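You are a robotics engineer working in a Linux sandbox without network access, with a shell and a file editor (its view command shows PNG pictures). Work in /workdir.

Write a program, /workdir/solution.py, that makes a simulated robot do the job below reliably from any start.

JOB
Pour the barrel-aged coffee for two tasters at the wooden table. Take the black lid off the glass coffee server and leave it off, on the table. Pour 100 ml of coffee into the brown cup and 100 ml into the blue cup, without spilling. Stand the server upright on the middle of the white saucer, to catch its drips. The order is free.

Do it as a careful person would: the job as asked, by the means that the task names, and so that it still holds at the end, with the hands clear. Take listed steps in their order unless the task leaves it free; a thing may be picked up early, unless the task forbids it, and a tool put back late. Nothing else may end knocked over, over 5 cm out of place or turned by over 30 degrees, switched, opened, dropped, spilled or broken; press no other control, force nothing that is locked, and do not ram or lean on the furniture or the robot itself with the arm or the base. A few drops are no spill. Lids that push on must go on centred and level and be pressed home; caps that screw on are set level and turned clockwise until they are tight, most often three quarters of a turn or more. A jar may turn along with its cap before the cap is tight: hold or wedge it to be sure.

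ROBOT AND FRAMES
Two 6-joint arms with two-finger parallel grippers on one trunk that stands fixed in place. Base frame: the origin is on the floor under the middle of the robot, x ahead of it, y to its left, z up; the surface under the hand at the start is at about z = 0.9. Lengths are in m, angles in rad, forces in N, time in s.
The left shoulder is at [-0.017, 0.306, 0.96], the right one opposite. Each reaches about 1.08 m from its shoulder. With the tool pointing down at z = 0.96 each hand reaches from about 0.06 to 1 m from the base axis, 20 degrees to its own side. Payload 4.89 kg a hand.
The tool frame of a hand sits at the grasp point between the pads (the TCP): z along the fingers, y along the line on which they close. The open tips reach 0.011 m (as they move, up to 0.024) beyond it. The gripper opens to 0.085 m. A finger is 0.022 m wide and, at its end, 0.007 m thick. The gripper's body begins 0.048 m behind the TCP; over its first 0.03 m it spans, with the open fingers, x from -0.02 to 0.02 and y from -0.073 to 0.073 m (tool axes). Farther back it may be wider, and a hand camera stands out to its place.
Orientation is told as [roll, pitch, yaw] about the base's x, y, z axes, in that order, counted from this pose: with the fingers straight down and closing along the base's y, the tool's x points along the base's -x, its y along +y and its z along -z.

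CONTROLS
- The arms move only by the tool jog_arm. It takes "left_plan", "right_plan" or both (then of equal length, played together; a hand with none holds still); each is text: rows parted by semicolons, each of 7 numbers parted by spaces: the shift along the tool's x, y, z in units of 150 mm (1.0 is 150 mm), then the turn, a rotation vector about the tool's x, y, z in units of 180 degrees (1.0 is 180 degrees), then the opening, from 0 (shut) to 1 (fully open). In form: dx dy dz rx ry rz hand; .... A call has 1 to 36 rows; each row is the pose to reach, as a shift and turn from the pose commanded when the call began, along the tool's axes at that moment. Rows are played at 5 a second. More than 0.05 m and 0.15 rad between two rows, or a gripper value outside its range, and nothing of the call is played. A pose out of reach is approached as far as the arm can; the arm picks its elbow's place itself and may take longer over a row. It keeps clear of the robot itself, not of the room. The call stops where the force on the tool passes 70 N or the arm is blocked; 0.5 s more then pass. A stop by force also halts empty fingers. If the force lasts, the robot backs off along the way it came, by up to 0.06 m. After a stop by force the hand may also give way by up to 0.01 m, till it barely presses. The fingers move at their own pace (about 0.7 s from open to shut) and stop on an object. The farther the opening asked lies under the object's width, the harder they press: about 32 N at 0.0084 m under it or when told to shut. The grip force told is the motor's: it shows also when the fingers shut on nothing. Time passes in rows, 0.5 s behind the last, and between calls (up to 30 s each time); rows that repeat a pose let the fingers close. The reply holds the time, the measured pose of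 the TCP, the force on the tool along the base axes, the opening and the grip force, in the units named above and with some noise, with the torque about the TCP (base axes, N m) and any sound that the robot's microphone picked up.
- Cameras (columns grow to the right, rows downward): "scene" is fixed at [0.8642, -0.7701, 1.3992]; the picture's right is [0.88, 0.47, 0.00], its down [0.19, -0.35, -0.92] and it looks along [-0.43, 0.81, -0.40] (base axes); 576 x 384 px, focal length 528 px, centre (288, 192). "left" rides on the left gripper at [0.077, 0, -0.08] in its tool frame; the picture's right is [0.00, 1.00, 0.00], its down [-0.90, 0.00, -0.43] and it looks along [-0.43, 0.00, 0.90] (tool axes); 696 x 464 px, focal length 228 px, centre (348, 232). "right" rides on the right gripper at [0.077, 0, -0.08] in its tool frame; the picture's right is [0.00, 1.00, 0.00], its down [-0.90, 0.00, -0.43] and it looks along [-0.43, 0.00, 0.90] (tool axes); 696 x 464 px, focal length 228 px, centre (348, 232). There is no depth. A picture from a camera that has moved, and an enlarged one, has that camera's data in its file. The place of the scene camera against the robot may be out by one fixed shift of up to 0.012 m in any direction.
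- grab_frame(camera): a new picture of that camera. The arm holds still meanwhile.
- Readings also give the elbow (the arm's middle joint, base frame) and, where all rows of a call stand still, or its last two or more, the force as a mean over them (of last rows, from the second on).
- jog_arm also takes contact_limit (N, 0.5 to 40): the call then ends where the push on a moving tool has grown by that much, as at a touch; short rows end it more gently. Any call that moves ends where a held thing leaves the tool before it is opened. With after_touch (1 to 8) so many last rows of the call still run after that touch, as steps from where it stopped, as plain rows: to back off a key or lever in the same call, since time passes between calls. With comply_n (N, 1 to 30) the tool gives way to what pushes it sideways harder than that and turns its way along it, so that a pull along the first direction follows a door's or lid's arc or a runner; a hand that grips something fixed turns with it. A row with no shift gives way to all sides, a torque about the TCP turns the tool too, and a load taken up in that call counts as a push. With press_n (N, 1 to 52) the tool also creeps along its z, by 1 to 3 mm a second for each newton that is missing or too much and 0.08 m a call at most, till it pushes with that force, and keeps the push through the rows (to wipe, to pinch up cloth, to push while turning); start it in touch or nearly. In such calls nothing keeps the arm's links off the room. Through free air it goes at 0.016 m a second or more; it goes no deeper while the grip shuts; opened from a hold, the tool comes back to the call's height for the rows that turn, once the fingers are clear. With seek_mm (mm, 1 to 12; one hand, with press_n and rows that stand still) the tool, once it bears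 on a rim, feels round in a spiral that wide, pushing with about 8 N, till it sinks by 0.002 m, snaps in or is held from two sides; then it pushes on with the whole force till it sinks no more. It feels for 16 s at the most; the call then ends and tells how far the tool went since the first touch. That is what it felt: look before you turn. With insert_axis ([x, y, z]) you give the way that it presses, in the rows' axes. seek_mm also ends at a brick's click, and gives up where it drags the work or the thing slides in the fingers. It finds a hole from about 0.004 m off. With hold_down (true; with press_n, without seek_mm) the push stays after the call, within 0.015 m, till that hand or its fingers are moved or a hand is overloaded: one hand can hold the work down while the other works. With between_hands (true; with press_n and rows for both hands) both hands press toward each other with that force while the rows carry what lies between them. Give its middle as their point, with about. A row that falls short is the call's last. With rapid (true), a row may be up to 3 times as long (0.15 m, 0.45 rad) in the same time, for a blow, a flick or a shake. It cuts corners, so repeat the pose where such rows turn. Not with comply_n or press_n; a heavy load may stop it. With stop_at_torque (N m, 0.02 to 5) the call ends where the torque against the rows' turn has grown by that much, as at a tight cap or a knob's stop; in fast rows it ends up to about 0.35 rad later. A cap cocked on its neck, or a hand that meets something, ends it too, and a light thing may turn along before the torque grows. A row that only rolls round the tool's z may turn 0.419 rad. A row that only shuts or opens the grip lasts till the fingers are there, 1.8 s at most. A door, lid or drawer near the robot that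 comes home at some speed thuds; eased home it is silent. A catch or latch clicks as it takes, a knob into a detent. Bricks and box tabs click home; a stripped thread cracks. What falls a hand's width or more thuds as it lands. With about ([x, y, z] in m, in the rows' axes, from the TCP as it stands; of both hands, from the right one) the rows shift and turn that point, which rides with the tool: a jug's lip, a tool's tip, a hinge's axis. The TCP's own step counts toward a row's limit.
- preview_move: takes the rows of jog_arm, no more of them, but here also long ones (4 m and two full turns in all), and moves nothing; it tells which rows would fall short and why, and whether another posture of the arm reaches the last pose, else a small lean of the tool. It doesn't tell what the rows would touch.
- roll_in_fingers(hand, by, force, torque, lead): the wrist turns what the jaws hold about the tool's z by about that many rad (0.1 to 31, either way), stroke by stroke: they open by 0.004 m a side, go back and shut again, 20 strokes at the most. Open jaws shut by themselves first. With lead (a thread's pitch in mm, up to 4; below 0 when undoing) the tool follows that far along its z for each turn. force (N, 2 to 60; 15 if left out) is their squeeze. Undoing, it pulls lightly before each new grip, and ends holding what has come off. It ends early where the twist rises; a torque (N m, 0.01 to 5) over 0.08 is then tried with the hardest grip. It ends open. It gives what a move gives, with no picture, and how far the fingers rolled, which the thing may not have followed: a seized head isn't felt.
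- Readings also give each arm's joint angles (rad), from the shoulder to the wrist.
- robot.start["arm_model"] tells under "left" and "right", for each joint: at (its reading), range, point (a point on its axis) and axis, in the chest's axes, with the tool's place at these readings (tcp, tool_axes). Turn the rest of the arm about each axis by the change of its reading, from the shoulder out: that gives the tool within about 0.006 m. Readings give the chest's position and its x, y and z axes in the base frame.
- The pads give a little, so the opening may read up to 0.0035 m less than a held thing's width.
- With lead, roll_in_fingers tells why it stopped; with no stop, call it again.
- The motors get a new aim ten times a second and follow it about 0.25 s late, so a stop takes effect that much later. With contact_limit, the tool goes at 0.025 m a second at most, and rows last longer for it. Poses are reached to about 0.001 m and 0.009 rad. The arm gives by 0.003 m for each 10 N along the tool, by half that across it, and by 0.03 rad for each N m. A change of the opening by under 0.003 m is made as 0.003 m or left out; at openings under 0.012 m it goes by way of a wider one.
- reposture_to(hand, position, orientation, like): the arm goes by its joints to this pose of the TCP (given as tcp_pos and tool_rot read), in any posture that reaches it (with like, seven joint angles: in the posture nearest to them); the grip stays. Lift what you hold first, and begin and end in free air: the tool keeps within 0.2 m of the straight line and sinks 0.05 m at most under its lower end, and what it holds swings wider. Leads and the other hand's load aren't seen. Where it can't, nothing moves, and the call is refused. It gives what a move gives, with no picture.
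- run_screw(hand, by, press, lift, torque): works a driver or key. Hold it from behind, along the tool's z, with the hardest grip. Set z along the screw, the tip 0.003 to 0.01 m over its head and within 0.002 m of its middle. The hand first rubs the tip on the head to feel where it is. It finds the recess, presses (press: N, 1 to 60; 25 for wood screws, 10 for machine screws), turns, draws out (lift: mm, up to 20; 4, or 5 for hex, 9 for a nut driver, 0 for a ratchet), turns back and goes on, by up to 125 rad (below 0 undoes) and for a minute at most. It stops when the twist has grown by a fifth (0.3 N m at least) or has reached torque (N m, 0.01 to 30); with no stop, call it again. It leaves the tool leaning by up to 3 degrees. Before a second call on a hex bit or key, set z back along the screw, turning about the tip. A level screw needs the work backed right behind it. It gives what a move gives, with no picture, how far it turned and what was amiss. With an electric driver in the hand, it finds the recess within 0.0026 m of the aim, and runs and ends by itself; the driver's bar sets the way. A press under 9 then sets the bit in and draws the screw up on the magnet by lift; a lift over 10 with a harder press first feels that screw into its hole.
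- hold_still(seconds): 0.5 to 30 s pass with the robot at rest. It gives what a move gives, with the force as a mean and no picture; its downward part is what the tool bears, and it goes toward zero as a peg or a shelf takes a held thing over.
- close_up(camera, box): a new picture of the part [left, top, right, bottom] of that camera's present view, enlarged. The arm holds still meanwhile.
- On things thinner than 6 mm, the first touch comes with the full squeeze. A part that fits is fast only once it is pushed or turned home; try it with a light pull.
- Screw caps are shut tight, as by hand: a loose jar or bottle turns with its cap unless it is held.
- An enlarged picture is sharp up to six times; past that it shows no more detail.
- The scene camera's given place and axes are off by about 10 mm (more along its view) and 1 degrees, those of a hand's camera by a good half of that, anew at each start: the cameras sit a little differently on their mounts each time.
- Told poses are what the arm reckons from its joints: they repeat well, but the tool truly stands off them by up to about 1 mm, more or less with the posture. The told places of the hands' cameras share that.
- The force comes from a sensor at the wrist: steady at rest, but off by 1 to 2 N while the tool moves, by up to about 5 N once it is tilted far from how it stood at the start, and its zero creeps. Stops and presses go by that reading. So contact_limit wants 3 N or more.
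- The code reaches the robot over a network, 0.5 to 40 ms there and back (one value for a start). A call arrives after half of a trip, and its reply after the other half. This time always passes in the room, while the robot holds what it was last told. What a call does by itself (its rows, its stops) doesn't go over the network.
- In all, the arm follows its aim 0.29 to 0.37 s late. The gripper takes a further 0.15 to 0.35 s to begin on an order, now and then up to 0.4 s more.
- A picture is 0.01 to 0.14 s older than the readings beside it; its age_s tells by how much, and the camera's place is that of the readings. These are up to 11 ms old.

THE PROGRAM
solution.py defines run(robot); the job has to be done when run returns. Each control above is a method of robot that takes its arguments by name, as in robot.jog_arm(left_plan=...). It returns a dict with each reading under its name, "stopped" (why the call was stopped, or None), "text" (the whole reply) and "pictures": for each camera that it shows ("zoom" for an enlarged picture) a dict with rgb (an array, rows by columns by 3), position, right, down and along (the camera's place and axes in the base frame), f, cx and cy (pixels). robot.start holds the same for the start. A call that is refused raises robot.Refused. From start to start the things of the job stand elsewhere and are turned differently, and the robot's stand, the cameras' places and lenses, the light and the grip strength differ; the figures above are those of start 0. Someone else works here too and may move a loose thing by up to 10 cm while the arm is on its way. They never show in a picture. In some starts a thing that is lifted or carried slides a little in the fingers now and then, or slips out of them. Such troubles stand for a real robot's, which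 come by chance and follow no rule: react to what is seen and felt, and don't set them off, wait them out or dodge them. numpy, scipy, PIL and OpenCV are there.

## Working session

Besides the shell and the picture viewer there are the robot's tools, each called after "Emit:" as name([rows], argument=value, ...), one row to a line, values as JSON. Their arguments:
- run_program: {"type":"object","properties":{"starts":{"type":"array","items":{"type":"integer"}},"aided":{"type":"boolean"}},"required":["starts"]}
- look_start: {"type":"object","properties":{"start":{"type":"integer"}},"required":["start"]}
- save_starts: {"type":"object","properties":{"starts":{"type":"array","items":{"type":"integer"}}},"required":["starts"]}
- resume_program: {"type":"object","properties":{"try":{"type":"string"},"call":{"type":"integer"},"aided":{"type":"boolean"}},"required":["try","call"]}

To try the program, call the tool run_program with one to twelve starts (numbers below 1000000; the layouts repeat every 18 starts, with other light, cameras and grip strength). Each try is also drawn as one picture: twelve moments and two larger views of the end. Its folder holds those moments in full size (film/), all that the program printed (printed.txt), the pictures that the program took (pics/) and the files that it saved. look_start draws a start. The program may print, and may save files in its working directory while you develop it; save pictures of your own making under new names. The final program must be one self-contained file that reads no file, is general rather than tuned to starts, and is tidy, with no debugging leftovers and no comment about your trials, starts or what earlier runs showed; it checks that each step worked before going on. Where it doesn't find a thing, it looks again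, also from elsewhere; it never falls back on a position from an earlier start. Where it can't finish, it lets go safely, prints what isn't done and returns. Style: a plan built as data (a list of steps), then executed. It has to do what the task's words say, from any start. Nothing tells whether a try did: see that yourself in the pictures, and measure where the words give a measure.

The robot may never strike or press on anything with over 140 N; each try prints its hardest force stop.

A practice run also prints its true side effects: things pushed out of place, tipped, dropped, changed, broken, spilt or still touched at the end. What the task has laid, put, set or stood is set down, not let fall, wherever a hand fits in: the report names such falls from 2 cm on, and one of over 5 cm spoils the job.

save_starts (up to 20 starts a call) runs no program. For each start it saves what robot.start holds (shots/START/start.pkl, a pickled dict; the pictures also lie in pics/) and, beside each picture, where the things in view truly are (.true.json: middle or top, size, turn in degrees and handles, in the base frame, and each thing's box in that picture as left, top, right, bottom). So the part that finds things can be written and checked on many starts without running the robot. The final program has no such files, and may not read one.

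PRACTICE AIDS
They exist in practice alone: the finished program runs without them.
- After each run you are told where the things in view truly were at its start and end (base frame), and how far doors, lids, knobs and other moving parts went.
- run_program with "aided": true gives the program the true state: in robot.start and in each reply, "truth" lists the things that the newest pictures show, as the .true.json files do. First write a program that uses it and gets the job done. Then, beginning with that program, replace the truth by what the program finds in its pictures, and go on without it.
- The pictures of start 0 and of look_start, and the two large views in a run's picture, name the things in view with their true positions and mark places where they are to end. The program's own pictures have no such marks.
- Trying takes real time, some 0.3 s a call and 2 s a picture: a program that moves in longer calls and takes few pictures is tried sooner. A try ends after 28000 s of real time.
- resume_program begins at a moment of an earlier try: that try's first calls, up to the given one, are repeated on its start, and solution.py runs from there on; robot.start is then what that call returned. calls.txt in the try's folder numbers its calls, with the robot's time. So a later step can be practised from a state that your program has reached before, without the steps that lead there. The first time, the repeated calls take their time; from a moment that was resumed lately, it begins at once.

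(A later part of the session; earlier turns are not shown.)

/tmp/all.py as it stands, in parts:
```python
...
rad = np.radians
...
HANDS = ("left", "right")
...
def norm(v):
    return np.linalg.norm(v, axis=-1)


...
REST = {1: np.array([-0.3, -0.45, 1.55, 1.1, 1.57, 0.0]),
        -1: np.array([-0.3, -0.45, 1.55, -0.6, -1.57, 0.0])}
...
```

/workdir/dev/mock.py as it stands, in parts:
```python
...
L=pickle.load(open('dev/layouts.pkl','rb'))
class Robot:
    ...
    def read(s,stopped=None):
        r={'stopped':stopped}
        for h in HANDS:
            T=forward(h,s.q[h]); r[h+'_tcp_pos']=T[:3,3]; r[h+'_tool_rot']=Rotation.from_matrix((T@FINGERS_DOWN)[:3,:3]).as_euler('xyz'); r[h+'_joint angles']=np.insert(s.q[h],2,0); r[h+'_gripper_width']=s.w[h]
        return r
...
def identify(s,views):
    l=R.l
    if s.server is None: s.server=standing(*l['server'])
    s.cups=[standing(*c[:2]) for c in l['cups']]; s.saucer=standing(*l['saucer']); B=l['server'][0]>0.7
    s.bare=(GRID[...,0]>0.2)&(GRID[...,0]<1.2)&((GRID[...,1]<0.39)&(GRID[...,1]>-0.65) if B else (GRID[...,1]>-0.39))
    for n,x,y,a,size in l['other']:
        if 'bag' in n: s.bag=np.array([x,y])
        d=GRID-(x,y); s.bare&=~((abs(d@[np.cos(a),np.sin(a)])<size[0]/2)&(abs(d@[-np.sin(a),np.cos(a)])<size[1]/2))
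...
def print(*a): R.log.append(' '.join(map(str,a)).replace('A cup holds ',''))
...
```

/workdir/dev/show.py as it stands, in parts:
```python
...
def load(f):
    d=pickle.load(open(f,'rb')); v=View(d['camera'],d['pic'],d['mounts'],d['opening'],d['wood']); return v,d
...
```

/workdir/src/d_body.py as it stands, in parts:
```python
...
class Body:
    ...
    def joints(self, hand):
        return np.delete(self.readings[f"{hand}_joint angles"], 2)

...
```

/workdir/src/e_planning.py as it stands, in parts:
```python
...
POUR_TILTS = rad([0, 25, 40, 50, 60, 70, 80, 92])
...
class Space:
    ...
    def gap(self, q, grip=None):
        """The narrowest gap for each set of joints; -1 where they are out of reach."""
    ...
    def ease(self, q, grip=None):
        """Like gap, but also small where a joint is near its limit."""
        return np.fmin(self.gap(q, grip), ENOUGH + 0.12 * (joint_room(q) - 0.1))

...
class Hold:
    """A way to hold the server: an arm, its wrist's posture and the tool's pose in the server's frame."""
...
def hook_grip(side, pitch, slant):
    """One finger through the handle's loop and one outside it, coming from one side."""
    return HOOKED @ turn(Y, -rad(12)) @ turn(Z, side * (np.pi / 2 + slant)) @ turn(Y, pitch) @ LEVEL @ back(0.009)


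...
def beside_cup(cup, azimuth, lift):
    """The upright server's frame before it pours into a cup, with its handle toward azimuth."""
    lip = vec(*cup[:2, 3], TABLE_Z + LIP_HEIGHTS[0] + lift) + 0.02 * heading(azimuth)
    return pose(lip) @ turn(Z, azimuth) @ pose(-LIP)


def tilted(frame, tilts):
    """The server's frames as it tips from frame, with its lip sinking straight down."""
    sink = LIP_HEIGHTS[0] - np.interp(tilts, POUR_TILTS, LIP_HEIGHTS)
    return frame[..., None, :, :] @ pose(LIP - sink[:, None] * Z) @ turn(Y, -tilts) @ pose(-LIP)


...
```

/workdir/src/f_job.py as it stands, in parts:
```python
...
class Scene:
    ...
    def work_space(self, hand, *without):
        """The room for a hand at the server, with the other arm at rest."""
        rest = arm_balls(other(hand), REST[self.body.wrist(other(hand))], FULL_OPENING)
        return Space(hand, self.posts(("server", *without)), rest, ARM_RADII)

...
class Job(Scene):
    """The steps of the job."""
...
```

```bash
cd /workdir && sed -n 300,561p src/f_job.py; cat src/g_plan.py
```

```text
                row[:] = np.where(taking > ENOUGH, served.sum(0) + 0.1 + tightest - hold.cost, -1)
        return worth

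    def best_worth(self, frames):
        return self.hook_worth(self.hooks(), frames).max(0)

    def reach_handle(self, hold, opening):
        """Bring the fingers round the handle and shut them."""
        body, hand = self.body, hold.hand
        self.park(other(hand))
        body.opening[hand] = FULL_OPENING
        above = hold.joints(up(np.array([[0.06], [0.04], [0.0]])) @ self.server, back(STAND_OFF))
        self.travel(hand, above[np.argmax(np.isfinite(above[:, 0]))])
        self.check_server(hand)
        body.line(hand, self.server @ hold.grip @ back(STAND_OFF))
        self.check_server(hand)
        tool = self.server @ hold.grip
        body.grip(hand, opening)
        body.line(hand, tool @ back(0.035))
        body.settle(hand, tool @ back(0.035))
        try:
            if body.line(hand, tool, SLOW, touch=6) and norm(offset(body.tool(hand), tool)[:3]) > 0.004:
                raise Trouble("a finger met the handle")
            if not 0.007 < body.grip(hand, 0) < 0.0145:
                raise Trouble("the handle is not between the fingers")
        except Trouble:
            self.let_go(hand, opening)
            raise

    def let_go(self, hand, opening):
        self.body.grip(hand, opening)
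        self.hold = None
        self.body.line(hand, self.body.tool(hand) @ back(STAND_OFF), SLOW * 2)
        self.body.grip(hand, FULL_OPENING)

    def held_server(self):
        return self.body.tool(self.hold.hand) @ np.linalg.inv(self.hold.grip)

    def check_hold(self, *views):
        """Measure how the server sits in the hand, by its own camera or in further views. Tells if it was seen."""
        hand = self.hold.hand
        for view in (self.body.look(hand), *views):
            frame, share = fit_held(view, self.held_server())
            if share > 0.33:
                self.hold = replace(self.hold, grip=np.linalg.inv(frame) @ self.body.tool(hand))
                return True
        return False

    def pick_up_server(self):
        hooks = self.hooks() + HOOKS[0]
        if self.hook_worth(hooks, self.server[None]).max() < 0:
            self.slide_server(self.best_worth)
        worth = self.hook_worth(hooks, self.server[None])[:, 0]
        if worth.max() < 0:
            raise Trouble("no hand gets at the handle")
        hold = hooks[np.argmax(worth)]
        self.reach_handle(hold, HOOK_OPENING)
        self.hold = hold
        self.body.shift(hold.hand, 0.015 * Z, SLOW)
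        self.body.rise(hold.hand, 0.085)
        self.check_hold()

    def stands(self, least_room):
        """Frames for the server on bare spots of the table."""
        spots = GRID[::10, ::10][self.room()[::10, ::10] > least_room]
        return standing(spots[:, :1], spots[:, 1:], AZIMUTHS[::2]).reshape(-1, 4, 4)

    def slide_server(self, worth_of):
        """Slide and turn the standing server by its handle to where worth_of is highest."""
        start = np.array([*self.server[:2, 3], azimuth_of(self.server)])
        ends = self.stands(0.075)
        ends = ends[apart(ends, self.server) < 0.25]
        moves = np.column_stack([ends[:, :2, 3] - start[:2], wrap(np.arctan2(ends[:, 1, 0], ends[:, 0, 0]) - start[2])])
        paths = start + moves[:, None] * np.linspace(0, 1, 12)[:, None]
        room = ndimage.map_coordinates(self.room(), np.moveaxis((paths[..., :2] - GRID[0, 0]) / CELL, -1, 0), order=1)
        paths = standing(*np.moveaxis(paths[room.min(1) > np.minimum(room[:, 0] - 0.002, 0.07)], -1, 0))
        eases = np.array([np.minimum(space.ease(hold.joints(paths)).min(1),
                                     space.ease(hold.joints(paths[:, [0, -1]], back(STAND_OFF))).min(1))
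                          * hold.linked(self.server, paths[:, -1]) - hold.cost
                          for hold, space in ((h, self.work_space(h.hand)) for h in PINCHES)])
        usable = np.flatnonzero(eases.max(0) > ENOUGH / 2)
        usable = usable[::len(usable) // 250 + 1]
        if not len(usable):
            raise Trouble("the server is out of reach")
        effort = row_count(offset(self.server, paths[usable, -1]), np.array([0.1, 1.0]))
        best = usable[np.argmax(worth_of(paths[usable, -1]) + eases.max(0)[usable].clip(max=0.02) - 0.008 * effort)]
        hold = PINCHES[np.argmax(eases[:, best])]
        self.reach_handle(hold, PINCH_OPENING)
        try:
            self.body.follow(hold.hand, up(0.001) @ paths[best, 1:] @ hold.grip, SLOW * 2)
        finally:
            self.server = upright(self.body.tool(hold.hand) @ np.linalg.inv(hold.grip), TABLE_Z)
            self.let_go(hold.hand, PINCH_OPENING)
        self.check_server(hold.hand)
        self.park(hold.hand)

    def carry(self, frame):
        """Carry the server, upright, to a frame."""
        hold, now = self.hold, self.held_server()
        self.park(other(hold.hand))
        start = np.array([*now[:3, 3], azimuth_of(now)])
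        swing = wrap(azimuth_of(frame) - start[3])
        lowest = min(start[2], frame[2, 3]) - 0.001

        def joints(p):
            x, y, z, azimuth = np.moveaxis(p, -1, 0)
            return np.where(p[..., 2:3] > lowest, hold.joints(standing(x, y, azimuth, z)), np.nan)

        for swing in (swing, swing - 2 * np.pi * np.sign(swing)):
            try:
                way = self.space(hold.hand).route(start, np.array([*frame[:3, 3], start[3] + swing]), joints,
                                                  np.array([0.1, 0.1, 0.08, 0.4]), hold.grip)
            except NoWay:
                continue
            self.body.follow(hold.hand, forward(hold.hand, way), CALM)
            return
        raise NoWay("no clear way for the server")

    def hovering(self, frame):
        """The frame raised as far as the hold reaches with ease."""
        frames = up(np.array([[0.09], [0.065], [0.04]])) @ frame
        ease = self.work_space(self.hold.hand).ease(self.hold.joints(frames))
        return frames[np.argmax(np.minimum(ease, 0.02))]

    def set_down(self, frame, *views):
        """Lower the server till it stands at frame, and take the hand away."""
        body, hand = self.body, self.hold.hand
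        self.check_hold(*views)
        tool = frame @ self.hold.grip
        body.line(hand, up(0.012) @ tool)
        body.settle(hand, up(0.012) @ tool)
        touched = body.line(hand, up(-0.01) @ tool, SLOW / 2, touch=5)
        if not touched or abs(body.tool(hand)[2, 3] - tool[2, 3]) > 0.008:
            body.rise(hand, 0.06)
            raise Trouble("the server did not come to stand where it should")
        self.server = frame
        self.let_go(hand, HOOK_OPENING)
        self.check_server(hand)

    def stand_aside(self, worth_of):
        """Stand the held server on the bare spot where worth_of is highest."""
        hold, now = self.hold, self.held_server()
        frames = self.stands(0.085)
        frames = frames[(hold.ease_standing(self.work_space(hold.hand), frames) > 0.015) & hold.linked(now, frames)]
        frames = frames[::len(frames) // 250 + 1]
        for frame in frames[np.argsort(0.03 * apart(frames, now) - worth_of(frames))[:6]]:
            try:
                self.carry(self.hovering(frame))
            except NoWay:
                continue
            self.set_down(frame)
            self.park(hold.hand)
            return
        raise Trouble("there is no spot to stand the server on")

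    def busy_joints(self, goal, frame):
        """Joints that the holding arm goes through in its work at a goal."""
        frames = np.array([frame, self.hovering(frame)]) if goal == "saucer" else tilted(frame, POUR_TILTS[::2])
        q = self.hold.joints(frames)
        return np.where(np.isfinite(q), q, self.body.joints(self.hold.hand))

    def stations(self):
        """Next goals and frames that the present hold serves; first those that the other hand can watch."""
        hold, now, options, hidden = self.hold, self.held_server(), [], []
        for goal in self.next_goals():
            frames, ease = self.prospects(hold, goal)
            merit = np.minimum(ease, 0.05) - 0.004 * norm(hold.joints(frames) - self.body.joints(hold.hand))
            options += [(merit[i], goal, frames[i]) for i in np.flatnonzero(ease > ENOUGH / 2)
                        if hold.linked(now, frames[i:i + 1])[0]]
        for _, goal, frame in sorted(options, key=lambda option: -option[0])[:16]:
            thing = ("saucer", self.saucer) if goal == "saucer" else ("cup", self.cups[goal])
            sight = self.lookouts(other(hold.hand), *thing, self.busy_joints(goal, frame))[1][:1].sum()
            if sight > 0.7 or goal == "saucer":
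                yield goal, frame
            else:
                hidden.append((sight, goal, frame))
        for _, goal, frame in sorted(hidden, key=lambda option: -option[0]):
            yield goal, frame

    def bring_server(self):
        """Carry the server over a next goal, with a new grip if that is needed. Gives the goal and the frame."""
        for _ in range(3):
            if self.hold is None:
                self.pick_up_server()
            for goal, frame in itertools.islice(self.stations(), 6):
                try:
                    self.carry(self.hovering(frame) if goal == "saucer" else frame)
                except NoWay:
                    continue
                return goal, frame
            self.stand_aside(self.best_worth)
        raise Trouble("no grip brings the server to where it has to go")

    # ------------------------------------------------------------ pouring and the saucer

    def pour(self):
        """Pour a portion into one of the cups that wait, while the other hand watches the level."""
        index, frame = self.bring_server()
        body, hand, planned = self.body, self.hold.hand, self.cups[index]
        cup, view = self.find_again(other(hand), "cup", planned, self.busy_joints(index, frame),
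                                    ~cells_near(self.cups[1 - index], 0.06))
        self.cups[index] = cup
        if apart(cup, planned) > 0.012:
            raise Trouble("the cup has been moved")
        frame = pose(cup[:3, 3] - planned[:3, 3]) @ frame
        self.poor_eyes.append(view.eye)
        if not self.check_hold(view):
            raise Trouble("the server is not seen in the hand")

        def tools(start, end, count=20):
            return tilted(frame, np.linspace(start, end, count)) @ self.hold.grip

        def measure():
            return coffee_in(body.zoom(view, cup[:3, 3] + 0.05 * Z, 0.06), cup)

        volume, tilt = measure(), self.dry_tilt
        try:
            body.follow(hand, tools(0, tilt), CALM * 0.7)
            while volume < PORTION - 2.5:
                if tilt > POUR_TILTS[-1] + 0.1:
                    raise Trouble("the server gives no more")
                step = rad(np.clip(0.85 * (PORTION - volume) / np.interp(tilt, *FLOW), 0.3, 3.5))
                path = tools(tilt, tilt + step, 2 + int(step / 0.015))
                tilt += step
                body.jog(hand, offset(path[0], path[1:]), rest=8)
                before, volume = volume, measure()
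                if volume > before + 1.5:
                    body.wait(4.5)  # coffee that still moves stands higher on the wall
                    volume = measure()
                    self.dry_tilt = tilt - rad(3)
        finally:
            body.follow(hand, tools(tilt, 0), CALM)
        self.poured[index], self.poor_eyes = volume, []
        print(f"A cup holds {volume:.0f} ml.")

    def stand_on_saucer(self):
        if self.hold is None and apart(self.server, self.saucer) < CENTRED:
            return
        _, frame = self.bring_server()
        hand, planned = self.hold.hand, self.saucer
        self.saucer, view = self.find_again(other(hand), "saucer", planned, self.busy_joints("saucer", frame))
        if apart(self.saucer, planned) > 0.012:
            raise Trouble("the saucer has been moved")
        self.set_down(standing(*self.saucer[:2, 3], azimuth_of(frame), ON_SAUCER), view)
        saucer, share = fit_outline([self.body.look(other(hand))], "saucer", self.saucer)
        if share < 0.25 or apart(self.server, saucer) > CENTRED:
            raise Trouble("the server is not seen on the saucer's middle")

    def clear_hands(self):
        if self.hold is not None:
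            self.stand_aside(lambda frames: np.zeros(len(frames)))
        for hand in sorted(HANDS, key=lambda h: -self.body.tool(h)[2, 3]):
            self.park(hand)

    def regroup(self):
        """After trouble: unless the server is safely in a hand, look at everything anew."""
        if self.hold is not None and self.body.width(self.hold.hand) < 0.005:
            self.let_go(self.hold.hand, HOOK_OPENING)
        if self.hold is None:
            self.survey()


# ---------------------------------------------------------------- the plan

PLAN = [
    ("find the server, the cups and the saucer", Job.regroup),
    ("take the lid off and lay it on the table", Job.take_lid_off),
    ("pour 100 ml into one cup", Job.pour),
    ("pour 100 ml into the other cup", Job.pour),
    ("stand the server on the middle of the saucer", Job.stand_on_saucer),
    ("take the hands clear", Job.clear_hands),
]
TRIES = 5


def attempt(job, name, step):
    """Do a step, after trouble again from a fresh look. Tells whether it has worked."""
    for count in range(TRIES):
        try:
            if count and step is not Job.regroup:
                job.regroup()
            step(job)
            return True
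        except Trouble as trouble:
            print(f"Could not {name}: {trouble}.")
    return False


def run(robot):
    job = Job(robot)
    for number, (name, step) in enumerate(PLAN):
        if not attempt(job, name, step):
            attempt(job, "let go safely", Job.clear_hands)
            print("Not done: " + "; ".join(name for name, _ in PLAN[number:]) + ".")
            return
    print("Done.")
```

```bash
cd /workdir && cat dev/mock.py dev/debug.py dev/ed.py build.sh dev/show.py dev/layouts.py; ls runs shots | head -80
```

```text
import sys,pickle,glob,time,traceback
src=''.join(open(f).read() for f in sorted(glob.glob('src/*.py'))); exec(compile(src,'all.py','exec')); open('/tmp/all.py','w').write(src)
import linecache; linecache.cache['all.py']=(len(src),None,src.splitlines(True),'all.py')
np.set_printoptions(precision=2,suppress=True,linewidth=200)
L=pickle.load(open('dev/layouts.pkl','rb'))
class Robot:
    class Refused(Exception): pass
    def __init__(s,i):
        st=pickle.load(open(f'shots/{i}/start.pkl','rb')); s.q={h:np.delete(st[h+'_joint angles'],2) for h in HANDS}; s.w={h:0.085 for h in HANDS}; s.start=s.read(); s.n=0; s.mingap=1; s.rows=0
    def read(s,stopped=None):
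        r={'stopped':stopped}
        for h in HANDS:
            T=forward(h,s.q[h]); r[h+'_tcp_pos']=T[:3,3]; r[h+'_tool_rot']=Rotation.from_matrix((T@FINGERS_DOWN)[:3,:3]).as_euler('xyz'); r[h+'_joint angles']=np.insert(s.q[h],2,0); r[h+'_gripper_width']=s.w[h]
        return r
    def jog_arm(s,left_plan=None,right_plan=None,contact_limit=None,**k):
        h='left' if left_plan else 'right'; rows=np.array([[float(a) for a in r.split()] for r in (left_plan or right_plan).split(';')]); s.n+=1; s.rows+=len(rows)
        assert len(rows)<=36
        T0=forward(h,s.q[h]); P=np.array([T0]+[T0@nudge(r[:6]*ROW_UNITS) for r in rows]); d=offset(P[:-1],P[1:])
        assert norm(d[:,:3]).max()<0.05 and norm(d[:,3:]).max()<0.15
        down=contact_limit and P[-1][2,3]<T0[2,3]-0.005 and norm(P[-1][:2,3]-T0[:2,3])<0.003
        if down: P=np.array([T0,up(0.008)@P[-1]])
        for T in P[1:]:
            q=inverse(h,np.sign(s.q[h][4]),T)
            if np.isnan(q[0]): s.log.append('UNREACH'); continue
            if np.abs(q-s.q[h]).max()>1.2: s.log.append('JUMP')
            s.q[h]=q
            j=s.job
            if j.cups:
                sp=j.space(h,['server']); g=float(sp.gap(q))
                s.mingap=min(s.mingap,g)
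        o=rows[-1,6]*0.085; s.w[h]=o if o>0 else (0.045 if s.w[h]>0.04 else 0.011)
        return s.read('as much as was asked' if down else None)
    def reposture_to(s,hand,like,**k): s.q[hand]=np.delete(like,2); return s.read()
class FV:
    def __init__(s,cam,eye): s.camera=cam; s.eye=eye; s.wood_colour=np.ones(3)
Body.look=lambda s,h: FV(h,(s.tool(h)@CAMERA_MOUNT)[:3,3]); Body.zoom=lambda s,v,*a:v
fit_outline=lambda views,kind,frame,*a:(frame,1.0)
def search(views,kind,**k): return [(GRID[k['allowed']].mean(0),1.0)]
def coffee_in(view,cup):
    j=R.job; key=tuple(cup[:2,3]); t=np.degrees(np.arccos(min(1,j.held_server()[2,2]))) if j.hold else 0
    left=min(R.left,np.interp(t,[40,50,60,65,70,75,80,85,90,95],[640,490,330,260,195,140,90,50,20,0])); R.vol[key]=R.vol.get(key,0)+R.left-left; R.left=left; return R.vol[key]
def identify(s,views):
    l=R.l
    if s.server is None: s.server=standing(*l['server'])
    s.cups=[standing(*c[:2]) for c in l['cups']]; s.saucer=standing(*l['saucer']); B=l['server'][0]>0.7
    s.bare=(GRID[...,0]>0.2)&(GRID[...,0]<1.2)&((GRID[...,1]<0.39)&(GRID[...,1]>-0.65) if B else (GRID[...,1]>-0.39))
    for n,x,y,a,size in l['other']:
        if 'bag' in n: s.bag=np.array([x,y])
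        d=GRID-(x,y); s.bare&=~((abs(d@[np.cos(a),np.sin(a)])<size[0]/2)&(abs(d@[-np.sin(a),np.cos(a)])<size[1]/2))
Scene.identify=identify
_init=Job.__init__
def init(s,r): _init(s,r); r.job=s
Job.__init__=init
ID={id(h):n+(sl,) for sl in HOOKS for h,n in zip(HOOKS[sl],itertools.product('LR',(1,-1),(1,-1),(0,8,16,23,30)))}
fit_held=lambda v,f:(f,1.0); fit_standing=lambda v,f:(f,1.0); spot=lambda v,k,a:standing(*GRID[a].mean(0))
Body.wait=lambda s,t:None
_lo=Scene.lookouts
def lo(s,*a):
    r=_lo(s,*a); s._sight=r[1][:1].sum(); return r
Scene.lookouts=lo
_w=Scene.watch
def w(s,h,kind,*a):
    r=_w(s,h,kind,*a); R.log.append('%s%.1f'%(kind[0],s._sight)); return r
Scene.watch=w
_ca=Job.carry
def ca(s,f):
    _ca(s,f)
    if f[2,3]>1.005: R.log.append('HIGH')
Job.carry=ca
_rh=Job.reach_handle
def rh(s,hold,*a): R.log.append(ID.get(id(hold),'pinch '+hold.hand)); return _rh(s,hold,*a)
Job.reach_handle=rh
import builtins
def print(*a): R.log.append(' '.join(map(str,a)).replace('A cup holds ',''))
def perturbed(l,rng):
    l=pickle.loads(pickle.dumps(l))
    for _ in range(100):
        k=rng.integers(4); d=heading(rng.uniform(0,7))[:2]*rng.uniform(0.05,0.1)
        P=[np.array(l['server'][:2]),*[np.array(c[:2]) for c in l['cups']],np.array(l['saucer'])]; p=P[k]+d
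        O=[np.array(o[1:3]) for o in l['other']]
        if min(norm(p-x) for i,x in enumerate(P+O) if i!=k)>0.16 and 0.27<p[0]<1.06 and -0.32<p[1]<0.32:
            if k==0: l['server']=(*p,l['server'][2]+rng.uniform(-0.5,0.5))
            elif k==3: l['saucer']=p
            else: l['cups'][k-1]=(*p,0)
            R.log.append(f'moved {k} to {p}'); return l
    return l
for a in sys.argv[1:]:
    n=int(a); i=n%18; R=Robot(i); R.log=[]; R.l=L[i] if n<18 else perturbed(L[i],np.random.default_rng(n)); R.left=300; R.vol={}; t=time.time()
    try: run(R)
    except Exception: traceback.print_exc(limit=-3)
    builtins.print(n,'%.0fs calls %d rows %d gap %.0f'%(time.time()-t,R.n,R.rows,R.mingap*1000),*[x for k,x in enumerate(R.log) if k==0 or x!=R.log[k-1]],flush=True)


# ================= DEBUG (dev only) =================
import pickle as _pk, time as _tm
from PIL import Image as _Im
np.set_printoptions(precision=3, suppress=True, linewidth=200)
_LOG = open('log.txt', 'w'); _S = {'n': 0, 'calls': 0, 'truth': None}
def _log(*a): print('[%d %.0fs]' % (_S['calls'], _S.get('t', 0)), *a, file=_LOG, flush=True)
_call = Body.call
def _call2(self, control, **k):
    _S['calls'] += 1
    r = _call(self, control, **k); _S['t'] = r.get('time', _S.get('t', 0))
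    if r.get('truth') is not None and control in ('grab_frame', 'close_up'): _S['truth'] = r['truth']
    if r.get('stopped'): _log('STOP', r['stopped'][:100], {h: (r.get(h + '_tcp_pos'), r.get(h + '_contact_force'), r.get(h + '_gripper_width')) for h in HANDS if h + '_plan' in k})
    if r.get('heard'): _log('HEARD', r['heard'])
    if control in ('grab_frame', 'close_up'):
        _S['pic'] = r['pictures']['zoom' if control == 'close_up' else k['camera']]
    return r
Body.call = _call2
_vi = View.__init__
def _vi2(self, *a, **k): _vi(self, *a, **k); self.no = _S['calls']; self.pic = a[1]; self.truth = _S['truth']
View.__init__ = _vi2
def _dump(tag, view, **k):
    _pk.dump(dict(camera=view.camera, pic=view.pic, mounts=dict(view.mounts), opening=view.opening, wood=view.wood_colour, truth=view.truth, **k), open('v%03d_%s.pkl' % (view.no, tag), 'wb'))
def _desc(f): return '%.4f %.4f %.4f az %.1f tilt %.1f' % (*f[:3, 3], np.degrees(azimuth_of(f)), np.degrees(np.arccos(min(1, f[2, 2]))))
def _tr(view, kind):
    out = []
    for t in view.truth or []:
        if t['name'].endswith(kind.split()[-1]):
            a = rad(t.get('yaw') or 0); c = np.array(t['centre'][:2]) + {'cup': 0.013, 'saucer': 0, 'lid': 0}.get(kind, 0.0113) * heading(a)[:2]
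            out.append('T(%.4f %.4f %.4f az %.0f tilt %s)' % (*c, t.get('foot_top_z', [0])[0], np.degrees(wrap(a + np.pi)), t.get('tilt')))
    return ' '.join(out)
_fo = fit_outline
def fit_outline(views, kind, frame, *a, **k):
    f, share = _fo(views, kind, frame, *a, **k)
    if not _S.get('quiet') and (len(views) == 1 or kind == 'server' and share > 0.3):
        _log('fit', kind, len(views), _desc(f), 'share %.2f' % share, 'moved', offset(frame, f)[:3] * 1000, np.degrees(offset(frame, f)[3:]).round(1), _tr(views[-1], kind))
        if len(views) == 1: _dump(kind.replace(' ', ''), views[0], kind=kind, before=frame, after=f)
    return f, share
_cal = calibrate
def calibrate(views, things, mounts):
    _S['quiet'] = True; _cal(views, things, mounts); _S['quiet'] = False
    _log('mounts', len(things), {h: m * 1000 for h, m in mounts.items()})
_ci = coffee_in
def coffee_in(view, cup):
    _S['quiet'] = True; _dump('level', view, cup=cup, tilt=_S.get('tilt'))
    try: v = _ci(view, cup)
    finally: _S['quiet'] = False
    j = _S['job']; _log('ml %.1f' % v, 'tilt %.2f' % np.degrees(np.arccos(min(1, j.held_server()[2, 2]))) if j.hold else '', [t.get('tilt') for t in view.truth or [] if t['name'] == 'coffee server'], 'w', j.hold and j.body.width(j.hold.hand))
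    return v
def _wrap(cls, name):
    f = getattr(cls, name)
    def g(self, *a, **k):
        _S['job'] = self; t = _tm.process_time()
        _log('>', name, *[(x.hand, x.wrist, HOOKS_ID.get(id(x))) if isinstance(x, Hold) else _desc(x) if getattr(x, 'shape', 0) == (4, 4) else x for x in a if not callable(x) and not isinstance(x, list) and getattr(x, 'shape', (4, 4)) == (4, 4)])
        if name == 'identify':
            _pk.dump([(v.camera, v.pic, v.truth, v.opening) for v in a[0]], open('survey%d.pkl' % self.surveys, 'wb'))
        try: return f(self, *a, **k)
        except Trouble as e: _log('! %s: %s' % (name, e)); raise
    setattr(cls, name, g)
HOOKS_ID = {id(h): n[2:] + (sl,) for sl in HOOKS for h, n in zip(HOOKS[sl], itertools.product(HANDS, (1, -1), (1, -1), (0, 8, 16, 23, 30)))}
def _outer(name, tag):
    f = globals()[name]
    def g(views, frame):
        _S['quiet'] = True; r, share = f(views, frame); _S['quiet'] = False
        v = views[-1] if isinstance(views, list) else views; n = len(views) if isinstance(views, list) else 1
        if n == 1 or share > 0.3: _log(tag, v.camera, n, _desc(r), 'share %.2f' % share, 'moved', (offset(frame, r)[:3] * 1000).round(1), np.degrees(offset(frame, r)[3:]).round(1), _tr(v, 'server'))
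        if n == 1: _dump('server', v, kind='server', before=frame, after=r)
        return r, share
    globals()[name] = g
_outer('fit_held', 'held'); _outer('fit_standing', 'stands')
for _n in 'identify watch'.split(): _wrap(Scene, _n)
for _n in 'grasp_lid lay_lid_down reach_handle let_go pick_up_server slide_server carry set_down stand_aside'.split(): _wrap(Job, _n)
_grip = Body.grip
def _grip2(self, hand, opening):
    w = _grip(self, hand, opening); _log('grip', hand, opening, '->', w, self.readings[hand + '_tcp_pos'], self.readings[hand + '_contact_force']); return w
Body.grip = _grip2
_search = search
def search(views, kind, *a, **k):
    r = _search(views, kind, *a, **k); len(views) > 5 or _log('search', kind, [(xy.round(3).tolist(), round(float(s), 2)) for xy, s in r])
    if len(views) == 1: _dump('search' + kind, views[0], kind=kind)
    return r
def sub(f,*pairs):
    s=open(f).read()
    for a,b in zip(pairs[::2],pairs[1::2]):
        assert a in s,(f,a); s=s.replace(a,b)
    open(f,'w').write(s)
def cut(f,a,b,new):
    s=open(f).read(); i=s.index(a); j=s.index(b,i); open(f,'w').write(s[:i]+new+s[j:])
#!/bin/bash
cd /workdir
if [ "$1" = "d" ]; then cat src/*.py dev/debug.py ${2:+dev/$2} > solution.py; else cat src/*.py > solution.py; fi
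python3 -c "import ast;ast.parse(open('solution.py').read())" && wc -l solution.py
import sys,pickle,glob
src=''.join(open(f).read() for f in sorted(glob.glob('src/[abcde]_*.py'))); exec(src)
from PIL import Image, ImageDraw
np.set_printoptions(precision=2,suppress=True,linewidth=200)
def load(f):
    d=pickle.load(open(f,'rb')); v=View(d['camera'],d['pic'],d['mounts'],d['opening'],d['wood']); return v,d
def draw(v,kind,frames,S=2,crop=None):
    im=Image.fromarray((255*(v.rgb/255)**0.75).astype(np.uint8)).resize((696*S,464*S),Image.BICUBIC); D=ImageDraw.Draw(im)
    for fr,col in zip(frames,['cyan','magenta','yellow']):
        own,_=outline(kind,apply(np.linalg.inv(fr),v.eye[None])[0]); U=v.project(apply(fr,own))*S
        for u in U:
            if np.isfinite(u).all(): D.ellipse([u[0]-1,u[1]-1,u[0]+1,u[1]+1],fill=col)
    if crop:
        c=np.nanmedian(U,0); w=max(np.nanpercentile(np.abs(U-c),97)*1.3,100); im=im.crop([c[0]-w*1.2,c[1]-w*0.8,c[0]+w*1.2,c[1]+w*0.8])
    return im
def sheet(ims,cols=2,w=780):
    h=w*2//3; M=Image.new('RGB',(w*cols,h*((len(ims)+cols-1)//cols)))
    for j,im in enumerate(ims): M.paste(im.resize((w,h),Image.LANCZOS),((j%cols)*w,(j//cols)*h))
    M.save('dev/o.png')
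if __name__=='__main__':
    ims=[]
    for f in sys.argv[1:]:
        v,d=load(f); im=draw(v,d['kind'],[d['before'],d['after']],3,True) if 'after' in d else Image.fromarray(v.rgb.astype(np.uint8)); ims.append(im)
    sheet(ims,2 if len(ims)<5 else 3,780 if len(ims)<5 else 560)
import pickle, json, glob, os, numpy as np
def layout(i):
    th={}
    for c in ['scene','left','right']:
        for t in json.load(open(f'shots/{i}/pics/000_{c}.true.json'))['things']: th[(t['name'],tuple(t['centre']))]=t
    f=f'runs/009_start{i}/survey.pkl'
    if os.path.exists(f):
        for x in pickle.load(open(f,'rb')):
            for t in x[2] or []: th[(t['name'],tuple(t['centre']))]=t
    out={'cups':[],'other':[]}
    for t in th.values():
        c=np.array(t['centre'][:2]); a=np.radians(t.get('yaw') or 0); e=np.array([np.cos(a),np.sin(a)])
        if t['name']=='coffee cup': out['cups'].append((*(c+0.013*e),a+np.pi))
        elif t['name']=='saucer': out['saucer']=c
        elif t['name']=='coffee server': out['server']=(*(c+0.0113*e),(a+2*np.pi)%(2*np.pi)-np.pi)
        elif t['name'] in('coffee bag','kitchen scale','teaspoon'): out['other'].append((t['name'],*c,a,t['size']))
        elif t['name'] not in ('server lid','kitchen scale tare button'): print(t['name'])
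    return out
if __name__=='__main__':
    L=[layout(i) for i in range(18)]; pickle.dump(L,open('dev/layouts.pkl','wb'))
    for i,l in enumerate(L):
        s=l['server']; print(i,'S %.2f %.2f %4.0f'%(s[0],s[1],np.degrees(s[2])),'C',*['%.2f %.2f'%c[:2]+' |' for c in l['cups']],'P %.2f %.2f'%tuple(l['saucer']),*['%s %.2f %.2f'%(o[0].split()[-1],o[1],o[2]) for o in l['other']])
runs:
002_start9
003_start2
004_start12
005_start12
006_start12
007_start12
008_start12
009_start0
009_start1
009_start11
009_start13
009_start14
009_start15
009_start17
009_start3
009_start5
009_start7
009_start8
009_start9
010_start9
011_start9
012_start12
013_start12
014_start12
015_start12
016_start12
017_start0
017_start1
017_start2
017_start3
017_start4
017_start5
018_start11

shots:
0
1
10
11
12
13
14
15
16
17
2
3
4
5
6
7
8
9
```

```bash
cd /workdir && export OMP_NUM_THREADS=1 OPENBLAS_NUM_THREADS=1 && python3 dev/layouts.py && cat dev/p5.py && python3 dev/mock.py 11 7
```

```text
0 S 0.51 -0.28   -9 C 0.33 -0.23 | 0.36 0.09 | P 0.72 0.10 bag 0.51 0.24 teaspoon 0.83 0.23 scale 0.84 -0.23
1 S 0.76 0.22  -75 C 0.97 0.04 | 0.70 -0.13 | P 0.37 -0.05 scale 0.56 0.23 teaspoon 0.57 -0.23 bag 0.79 -0.33
2 S 0.51 -0.27 -112 C 0.27 0.12 | 0.69 0.06 | P 1.03 0.16 bag 0.56 0.33 teaspoon 0.83 0.23
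3 S 0.62 0.10   19 C 0.28 0.06 | 0.34 0.33 | P 0.94 0.06 bag 0.51 0.38 teaspoon 0.83 0.23 scale 0.84 -0.23
4 S 0.53 -0.13  -95 C 0.40 -0.09 | 0.42 0.25 | P 0.83 0.12 bag 0.59 0.38 scale 0.84 -0.18
5 S 0.39 -0.10 -153 C 0.41 0.20 | 0.72 -0.04 | P 1.00 0.08 bag 0.56 0.33 teaspoon 0.83 0.23 scale 0.84 -0.23
6 S 0.52 -0.30  169 C 0.34 -0.09 | 0.73 0.03 | P 0.97 -0.02 bag 0.51 0.22
7 S 0.79 0.15   52 C 1.03 -0.07 | 0.80 -0.20 | P 0.39 -0.08 teaspoon 0.57 -0.33 scale 0.56 0.13 bag 0.89 -0.46
8 S 0.60 -0.28 -115 C 0.28 0.11 | 0.53 0.15 | P 0.98 -0.04 bag 0.51 0.29 teaspoon 0.83 0.23 scale 0.84 -0.23
9 S 0.52 -0.05   43 C 0.30 -0.05 | 0.57 0.15 | P 0.80 -0.02 bag 0.42 0.33 scale 0.84 -0.23 teaspoon 0.83 0.23
10 S 0.40 -0.11  -49 C 0.42 0.22 | 0.41 0.07 | P 0.94 0.07 bag 0.55 0.38
11 S 0.90 0.16  -28 C 1.01 -0.05 | 1.04 -0.21 | P 0.40 0.02 scale 0.56 0.23 teaspoon 0.57 -0.23 bag 0.89 -0.29
12 S 0.51 -0.06  -48 C 0.30 0.01 | 0.69 0.14 | P 0.86 -0.05 bag 0.51 0.22
13 S 0.56 -0.24  -11 C 0.28 0.06 | 0.63 0.13 | P 1.06 0.11 bag 0.54 0.33 teaspoon 0.83 0.23 scale 0.84 -0.23
14 S 0.86 0.22  -63 C 0.99 -0.03 | 0.74 0.03 | P 0.28 -0.07 scale 0.56 0.23 teaspoon 0.57 -0.23 bag 0.82 -0.33
15 S 0.44 -0.20 -161 C 0.46 -0.01 | 0.36 0.14 | P 0.77 0.00 bag 0.51 0.20 scale 0.84 -0.28 teaspoon 0.83 0.18
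16 S 0.46 -0.22  103 C 0.39 0.18 | 0.65 0.06 | P 0.96 0.06 bag 0.56 0.33
17 S 0.45 -0.16  167 C 0.27 0.34 | 0.56 0.15 | P 0.96 0.06 bag 0.51 0.37 teaspoon 0.83 0.23 scale 0.84 -0.23
import sys; args=sys.argv[1:]; sys.argv=sys.argv[:1]
exec(open('dev/mock.py').read())
P=builtins.print
i=int(args[0]); goal=int(args[1]); R=Robot(i); R.log=[]; R.l=L[i]; j=Job(R); j.identify([])
P([o for o in L[i]['other']])
for h in HANDS: R.q[h]=REST[1]
j.body.readings.update(R.read())
AZ=rad(np.arange(0,360,5))
for bag in (j.bag,None):
  j.bag=bag; out=[]
  for hand,wrist,side,pitch,slant in itertools.product(HANDS,(1,-1),(1,-1),(0,8,16,23,30,38),(0,12)):
    h=Hold(hand,wrist,hook_grip(side,rad(pitch),rad(slant)))
    fr=pouring(j.cups[goal],AZ[:,None],POUR_TILTS); q=h.joints(fr); sp=j.work_space(hand,goal); e=sp.ease(q,h.grip); k=np.argmax(e.min(1))
    if e[k].min()>-0.5: out.append((e[k].min(),hand,wrist,side,pitch,slant,k*5,(e[k]*1000).round(),(sp.gap(q[k],h.grip)*1000).round(),q[k,np.argmin(e[k])]))
  P('bag',bag)
  for o in sorted(out,key=lambda o:-o[0])[:8]: P(*o[1:])
11 139s calls 334 rows 3268 gap -16 pinch left ('R', -1, -1, 8, 0) c0.3 99 ml. ('R', 1, 1, 8, 24) Could not pour 100 ml into the other cup: no grip brings the server to where it has to go. ('R', 1, 1, 8, 24) Could not pour 100 ml into the other cup: no grip brings the server to where it has to go. ('R', 1, 1, 8, 24) Could not pour 100 ml into the other cup: no grip brings the server to where it has to go. ('R', 1, 1, 8, 24) Could not pour 100 ml into the other cup: no grip brings the server to where it has to go. ('R', 1, 1, 8, 24) Could not pour 100 ml into the other cup: no grip brings the server to where it has to go. Not done: pour 100 ml into the other cup; stand the server on the middle of the saucer; take the hands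 clear.
7 17s calls 84 rows 1093 gap -18 ('L', -1, -1, 16, 0) c1.0 99 ml. ('R', 1, -1, 16, 0) HIGH c0.7 99 ml. s0.3 Done.
```

View /workdir/shots/11/pics/000_scene.png

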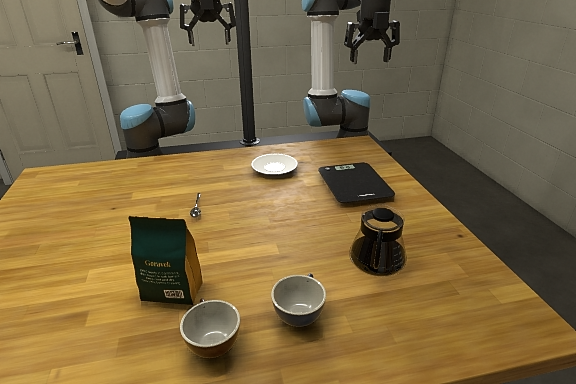

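```bash
cd /workdir && export OMP_NUM_THREADS=1 OPENBLAS_NUM_THREADS=1 && cat > dev/p6.py <<'EOF'
import sys; args=sys.argv[1:]; sys.argv=sys.argv[:1]
exec(open('dev/mock.py').read())
P=builtins.print
i=int(args[0]); goal=int(args[1]); R=Robot(i); R.log=[]; R.l=L[i]; j=Job(R); j.identify([])
P([o for o in L[i]['other']])
for h in HANDS: R.q[h]=REST[1]
j.body.readings.update(R.read())
AZ=rad(np.arange(0,360,5))
for bag in (j.bag,None):
  j.bag=bag; out=[]
  for hand,wrist,side,pitch,slant,lift in itertools.product(HANDS,(1,-1),(1,-1),(0,8,16,23,30),(0,12,24),(0,0.025)):
    h=Hold(hand,wrist,hook_grip(side,rad(pitch),rad(slant)))
    fr=tilted(beside_cup(j.cups[goal],AZ,np.zeros(len(AZ))+lift),POUR_TILTS); q=h.joints(fr); sp=j.work_space(hand,goal); e=sp.ease(q,h.grip); k=np.argmax(e.min(1))
    if e[k].min()>-0.5: out.append((e[k].min(),hand,wrist,side,pitch,slant,lift,k*5,(e[k]*1000).round(),(sp.gap(q[k],h.grip)*1000).round(),q[k,np.argmin(e[k])]))
  P('bag',bag)
  for o in sorted(out,key=lambda o:-o[0])[:22]: P(*o[1:])
EOF
python3 dev/p6.py 11 1
```

```text
[('kitchen scale', np.float64(0.56), np.float64(0.23), np.float64(-1.5707963267948966), [0.17, 0.22, 0.018]), ('teaspoon', np.float64(0.57), np.float64(-0.23), np.float64(-0.10471975511965978), [0.14, 0.029, 0.014]), ('coffee bag', np.float64(0.892), np.float64(-0.287), np.float64(-1.9024088846738192), [0.107, 0.075, 0.184])]
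bag [ 0.89 -0.29]
right 1 1 0 24 0.025 280 [17. 26. 31. 28. 21. 17. 20. 26.] [27. 39. 38. 28. 21. 17. 20. 26.] [-0.26  1.21  0.58  3.24  0.73  2.85]
right 1 1 8 24 0.025 280 [26. 30. 35. 26. 19. 16. 17. 23.] [32. 45. 37. 26. 19. 16. 17. 23.] [-0.05  0.92  0.84  2.9   1.45  1.6 ]
right 1 1 16 24 0.025 285 [26. 32. 37. 33. 19. 10.  9. 10.] [34. 44. 47. 33. 19. 10.  9. 10.] [0.02 0.96 0.78 2.92 1.64 1.44]
right 1 -1 8 24 0.025 120 [ 9. 49. 27. 16. 12. 15. 28. 17.] [42. 49. 27. 16. 12. 15. 28. 17.] [ 0.24  0.92  1.07  3.34  1.67 -2.92]
right 1 -1 0 24 0.025 115 [ 8. 35. 27. 13.  8. 12. 26. 30.] [30. 35. 27. 13.  8. 12. 26. 30.] [ 0.15  0.87  0.98  3.02  1.43 -1.97]
right 1 -1 16 24 0.025 120 [10. 49. 27. 16. 12. 15. 18.  8.] [45. 49. 27. 16. 12. 15. 18.  8.] [-0.09  1.02  0.67  2.71  0.64 -1.66]
right -1 -1 0 0 0.025 110 [55. 50. 26. 11.  6. 11. 10.  9.] [55. 50. 26. 11.  6. 11. 10.  9.] [ 0.13  0.93  0.63 -0.02 -1.35  1.26]
right 1 1 0 24 0 285 [16. 25. 29. 26. 24. 14.  6.  6.] [16. 31. 38. 26. 24. 14.  6.  6.] [-0.01  0.94  0.85  2.95  1.42  1.24]
right -1 -1 8 0 0.025 105 [18.  8. 23.  9.  5. 11.  5.  6.] [55. 51. 25.  9.  5. 11.  5.  6.] [ 0.12  1.    0.46 -0.15 -1.29  1.25]
right 1 -1 23 24 0.025 125 [ 3. 40. 28. 17. 15. 20. 21. 13.] [42. 49. 28. 17. 15. 20. 21. 13.] [ 0.19  0.8   1.11  3.    1.48 -2.97]
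right 1 -1 0 12 0.025 110 [ 8. 14. 13. 11.  6. 11. 12.  3.] [10. 14. 13. 11.  6. 11. 12.  3.] [ 0.03  0.95  0.9   3.21  1.21 -1.4 ]
right 1 -1 30 24 0.025 125 [ 1. 33. 28. 17. 15. 20. 19.  2.] [42. 49. 28. 17. 15. 20. 20. 15.] [ 0.18  0.79  1.04  2.8   1.46 -2.99]
right 1 1 0 12 0.025 275 [10. 23. 16.  9.  3. -0.  1.  1.] [12. 23. 16.  9.  3. -0.  1.  1.] [-0.07  0.96  0.94  3.25  1.39  1.67]
right 1 1 8 24 0 285 [24. 28. 33. 26. 16.  3. -2.  3.] [26. 38. 38. 26. 16.  3. -2.  3.] [-0.03  0.96  0.84  2.95  1.46  1.42]
right 1 -1 0 24 0 135 [ 3. 29. 10. -0. -2. -3. -4.  3.] [24. 29. 10. -0. -2. -3. -4.  3.] [-0.05  0.88  0.94  2.8   0.81 -1.97]
right -1 1 8 0 0.025 275 [-5. 15.  8.  0. -2. -2. -3.  1.] [-5. 15.  8.  0. -2. -2. -3.  1.] [-0.12  1.02  0.42 -0.27 -1.39 -0.24]
right 1 1 23 24 0.025 290 [20. 31. 39. 32. 16.  5.  1. -5.] [29. 40. 48. 32. 16.  5.  1. -5.] [0.08 1.02 0.73 3.04 1.81 1.24]
right 1 1 16 24 0 285 [26. 32. 34. 19.  3. -5. -4. -5.] [33. 43. 34. 19.  3. -5. -4. -5.] [-0.03  0.97  0.81  2.91  1.53  1.58]
right 1 1 8 12 0.025 275 [14. 25. 16.  7.  1. -1. -2. -5.] [14. 25. 16.  7.  1. -1. -2. -5.] [0.06 0.99 0.85 3.24 1.73 1.32]
right 1 -1 8 24 0 135 [-1. 27. 10. -0. -2. -6. -5.  1.] [23. 27. 10. -0. -2. -6. -5.  1.] [-0.05  0.87  0.97  2.76  0.76 -2.16]
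right -1 1 0 0 0.025 285 [ 7.  7. 12.  0. -7. -5.  4. 12.] [ 7. 21. 12.  0. -7. -5.  4. 12.] [-0.13  1.06  0.37 -0.14 -1.18 -1.26]
right 1 -1 8 12 0.025 100 [11.  4. -4. -7. -5. -1. -2. -7.] [11.  4. -4. -7. -5. -1. -2. -7.] [ 0.2   1.01  0.81  3.15  1.57 -2.04]
bag None
right -1 1 0 0 0.025 265 [47. 47. 48. 50. 50. 56. 56. 45.] [66. 66. 63. 51. 50. 56. 70. 71.] [ 0.06  0.96  0.51 -0.1  -1.72 -1.82]
right -1 1 8 0 0.025 270 [45. 41. 45. 49. 50. 50. 47. 43.] [57. 58. 61. 51. 50. 56. 69. 72.] [-0.08  0.96  0.47 -0.25 -1.58 -0.65]
right 1 1 30 0 0.025 295 [37. 43. 47. 51. 50. 49. 46. 41.] [41. 47. 50. 51. 50. 49. 46. 41.] [-0.16  1.11  0.48  2.6   1.16  2.66]
right 1 1 30 12 0.025 280 [37. 45. 51. 51. 50. 56. 55. 45.] [52. 58. 62. 51. 50. 56. 57. 48.] [-0.16  0.95  0.76  2.69  1.22  2.67]
right 1 1 23 0 0.025 295 [35. 40. 44. 46. 49. 50. 49. 47.] [39. 44. 46. 48. 49. 50. 49. 47.] [-0.17  1.12  0.54  2.79  1.09  2.7 ]
right 1 1 23 12 0.025 280 [35. 41. 47. 51. 50. 56. 62. 56.] [50. 56. 59. 51. 50. 56. 64. 59.] [-0.18  0.97  0.82  2.87  1.15  2.7 ]
right 1 1 30 24 0.025 275 [33. 42. 50. 51. 50. 56. 52. 33.] [51. 59. 63. 51. 50. 56. 62. 49.] [-0.19  0.93  0.77  2.59  1.11  2.56]
right 1 1 23 24 0.025 270 [33. 41. 48. 51. 50. 56. 63. 46.] [54. 62. 63. 51. 50. 56. 69. 58.] [-0.19  0.89  0.94  2.86  1.11  2.67]
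right 1 1 16 12 0.025 285 [31. 36. 40. 44. 48. 53. 57. 62.] [41. 48. 52. 51. 50. 56. 63. 66.] [-0.21  1.06  0.72  2.97  0.99  2.71]
right 1 1 16 24 0.025 270 [31. 38. 44. 49. 50. 56. 67. 63.] [51. 60. 63. 51. 50. 56. 70. 69.] [-0.21  0.92  0.97  3.04  1.05  2.72]
right 1 1 16 0 0.025 295 [29. 37. 40. 42. 44. 47. 49. 50.] [35. 39. 41. 43. 44. 47. 49. 50.] [-0.18  1.16  0.55  2.96  1.03  2.76]
right 1 1 8 12 0.025 290 [28. 31. 34. 37. 40. 44. 49. 54.] [28. 36. 41. 44. 48. 52. 56. 61.] [-0.23  1.22  0.5   3.04  0.83  2.77]
right 1 1 8 24 0.025 275 [27. 32. 37. 42. 47. 52. 58. 66.] [41. 50. 55. 51. 50. 56. 70. 74.] [-0.24  1.03  0.84  3.16  0.88  2.76]
right 1 1 23 12 0 275 [29. 44. 38. 26. 25. 31. 45. 50.] [53. 57. 38. 26. 25. 31. 45. 53.] [0.02 1.   0.86 3.11 1.83 1.87]
right 1 1 23 24 0 265 [32. 44. 38. 26. 25. 31. 45. 39.] [57. 57. 38. 26. 25. 31. 45. 52.] [0.05 0.93 0.85 2.81 1.95 1.94]
right -1 1 0 0 0 280 [37. 37. 38. 26. 25. 31. 45. 51.] [49. 49. 38. 26. 25. 31. 45. 62.] [-0.11  0.98  0.59 -0.   -1.29 -1.26]
right 1 1 16 12 0 290 [30. 34. 38. 26. 25. 31. 45. 59.] [34. 41. 38. 26. 25. 31. 45. 62.] [-0.09  1.04  0.79  3.12  1.35  1.76]
right 1 1 16 24 0 285 [26. 32. 37. 26. 25. 31. 45. 65.] [33. 43. 38. 26. 25. 31. 45. 67.] [-0.08  0.97  0.79  2.86  1.41  1.7 ]
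right 1 1 30 24 0 280 [31. 40. 38. 26. 25. 31. 45. 49.] [45. 54. 38. 26. 25. 31. 45. 53.] [0.02 0.99 0.73 2.76 1.81 1.8 ]
right 1 1 16 0 0 290 [25. 39. 38. 26. 25. 31. 34. 29.] [40. 43. 38. 26. 25. 31. 34. 29.] [-0.07  1.13  0.76  3.37  1.42  1.86]
right -1 1 8 0 0 265 [48. 50. 38. 26. 25. 31. 45. 46.] [62. 57. 38. 26. 25. 31. 45. 67.] [ 0.02  0.94  0.64 -0.04 -1.81 -1.25]
right 1 1 8 12 0 290 [27. 31. 34. 26. 25. 31. 45. 54.] [27. 35. 38. 26. 25. 31. 45. 59.] [-0.13  1.07  0.77  3.15  1.18  1.76]
```

```bash
cd /workdir && python3 - <<'EOF'
import pickle,numpy as np
np.set_printoptions(precision=2,suppress=True)
L=pickle.load(open('dev/layouts.pkl','rb'))
for i in range(18):
    p=pickle.load(open(f'shots/{i}/start.pkl','rb'))['pictures']['scene']; e=np.array(p['position'])
    o=[]
    for c in L[i]['cups']:
        d=e-np.array([c[0],c[1],0.958]); A=np.column_stack([p['right'],p['down'],p['along']]); l=-d@A
        o.append('d %.2f el %.0f az %.0f px %s'%(np.linalg.norm(d),np.degrees(np.arctan2(d[2],np.hypot(*d[:2]))),np.degrees(np.arctan2(d[1],d[0])),(p['f']*l[:2]/l[2]+[p['cx'],p['cy']]).round()))
    print(i,e,round(p['f']),p['rgb'].shape,*o,sep=' | ')
EOF
```

```text
0 | [ 0.86 -0.77  1.4 ] | 528 | (384, 576, 3) | d 0.88 el 30 az -45 px [149. 264.] | d 1.09 el 24 az -60 px [271. 196.]
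1 | [1.06 1.24 1.33] | 528 | (384, 576, 3) | d 1.25 el 17 az 86 px [160. 266.] | d 1.47 el 15 az 75 px [257. 238.]
2 | [1.57 0.07 1.35] | 408 | (384, 576, 3) | d 1.36 el 17 az -2 px [339. 149.] | d 0.97 el 24 az 1 px [316. 199.]
3 | [ 1.39 -0.32  1.39] | 390 | (384, 576, 3) | d 1.25 el 20 az -19 px [276. 153.] | d 1.31 el 19 az -32 px [361. 149.]
4 | [0.98 0.68 1.43] | 477 | (384, 576, 3) | d 1.08 el 26 az 53 px [318. 197.] | d 0.85 el 34 az 37 px [430. 275.]
5 | [ 0.14 -0.7   1.47] | 514 | (384, 576, 3) | d 1.07 el 29 az -107 px [204. 221.] | d 1.02 el 30 az -132 px [400. 240.]
6 | [1.06 0.66 1.3 ] | 470 | (384, 576, 3) | d 1.09 el 18 az 46 px [413. 218.] | d 0.79 el 25 az 63 px [284. 273.]
7 | [1.15 0.76 1.26] | 524 | (384, 576, 3) | d 0.89 el 20 az 82 px [109. 300.] | d 1.07 el 17 az 70 px [218. 260.]
8 | [ 0.23 -0.96  1.5 ] | 528 | (384, 576, 3) | d 1.20 el 27 az -93 px [123. 230.] | d 1.27 el 25 az -105 px [227. 203.]
9 | [0.89 0.81 1.26] | 528 | (384, 576, 3) | d 1.08 el 16 az 56 px [387. 235.] | d 0.79 el 22 az 64 px [312. 291.]
10 | [ 0.4  -0.86  1.45] | 487 | (384, 576, 3) | d 1.19 el 24 az -91 px [227. 223.] | d 1.05 el 28 az -91 px [227. 254.]
11 | [ 1.53 -0.19  1.48] | 397 | (384, 576, 3) | d 0.75 el 44 az -15 px [300. 288.] | d 0.71 el 47 az 3 px [212. 316.]
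12 | [ 0.91 -1.08  1.62] | 528 | (384, 576, 3) | d 1.41 el 28 az -60 px [214. 205.] | d 1.40 el 28 az -79 px [371. 208.]
13 | [1.11 0.74 1.5 ] | 450 | (384, 576, 3) | d 1.20 el 27 az 40 px [427. 181.] | d 0.95 el 35 az 52 px [332. 235.]
14 | [1.47 0.01 1.44] | 411 | (384, 576, 3) | d 0.68 el 44 az 5 px [230. 312.] | d 0.87 el 33 az -2 px [260. 225.]
15 | [ 0.55 -0.82  1.43] | 528 | (384, 576, 3) | d 0.94 el 30 az -83 px [267. 258.] | d 1.09 el 26 az -79 px [227. 218.]
16 | [0.71 0.91 1.3 ] | 428 | (384, 576, 3) | d 0.86 el 23 az 66 px [385. 269.] | d 0.92 el 22 az 86 px [243. 253.]
17 | [1.02 0.96 1.29] | 420 | (384, 576, 3) | d 1.03 el 19 az 39 px [451. 252.] | d 0.99 el 19 az 60 px [300. 247.]
```

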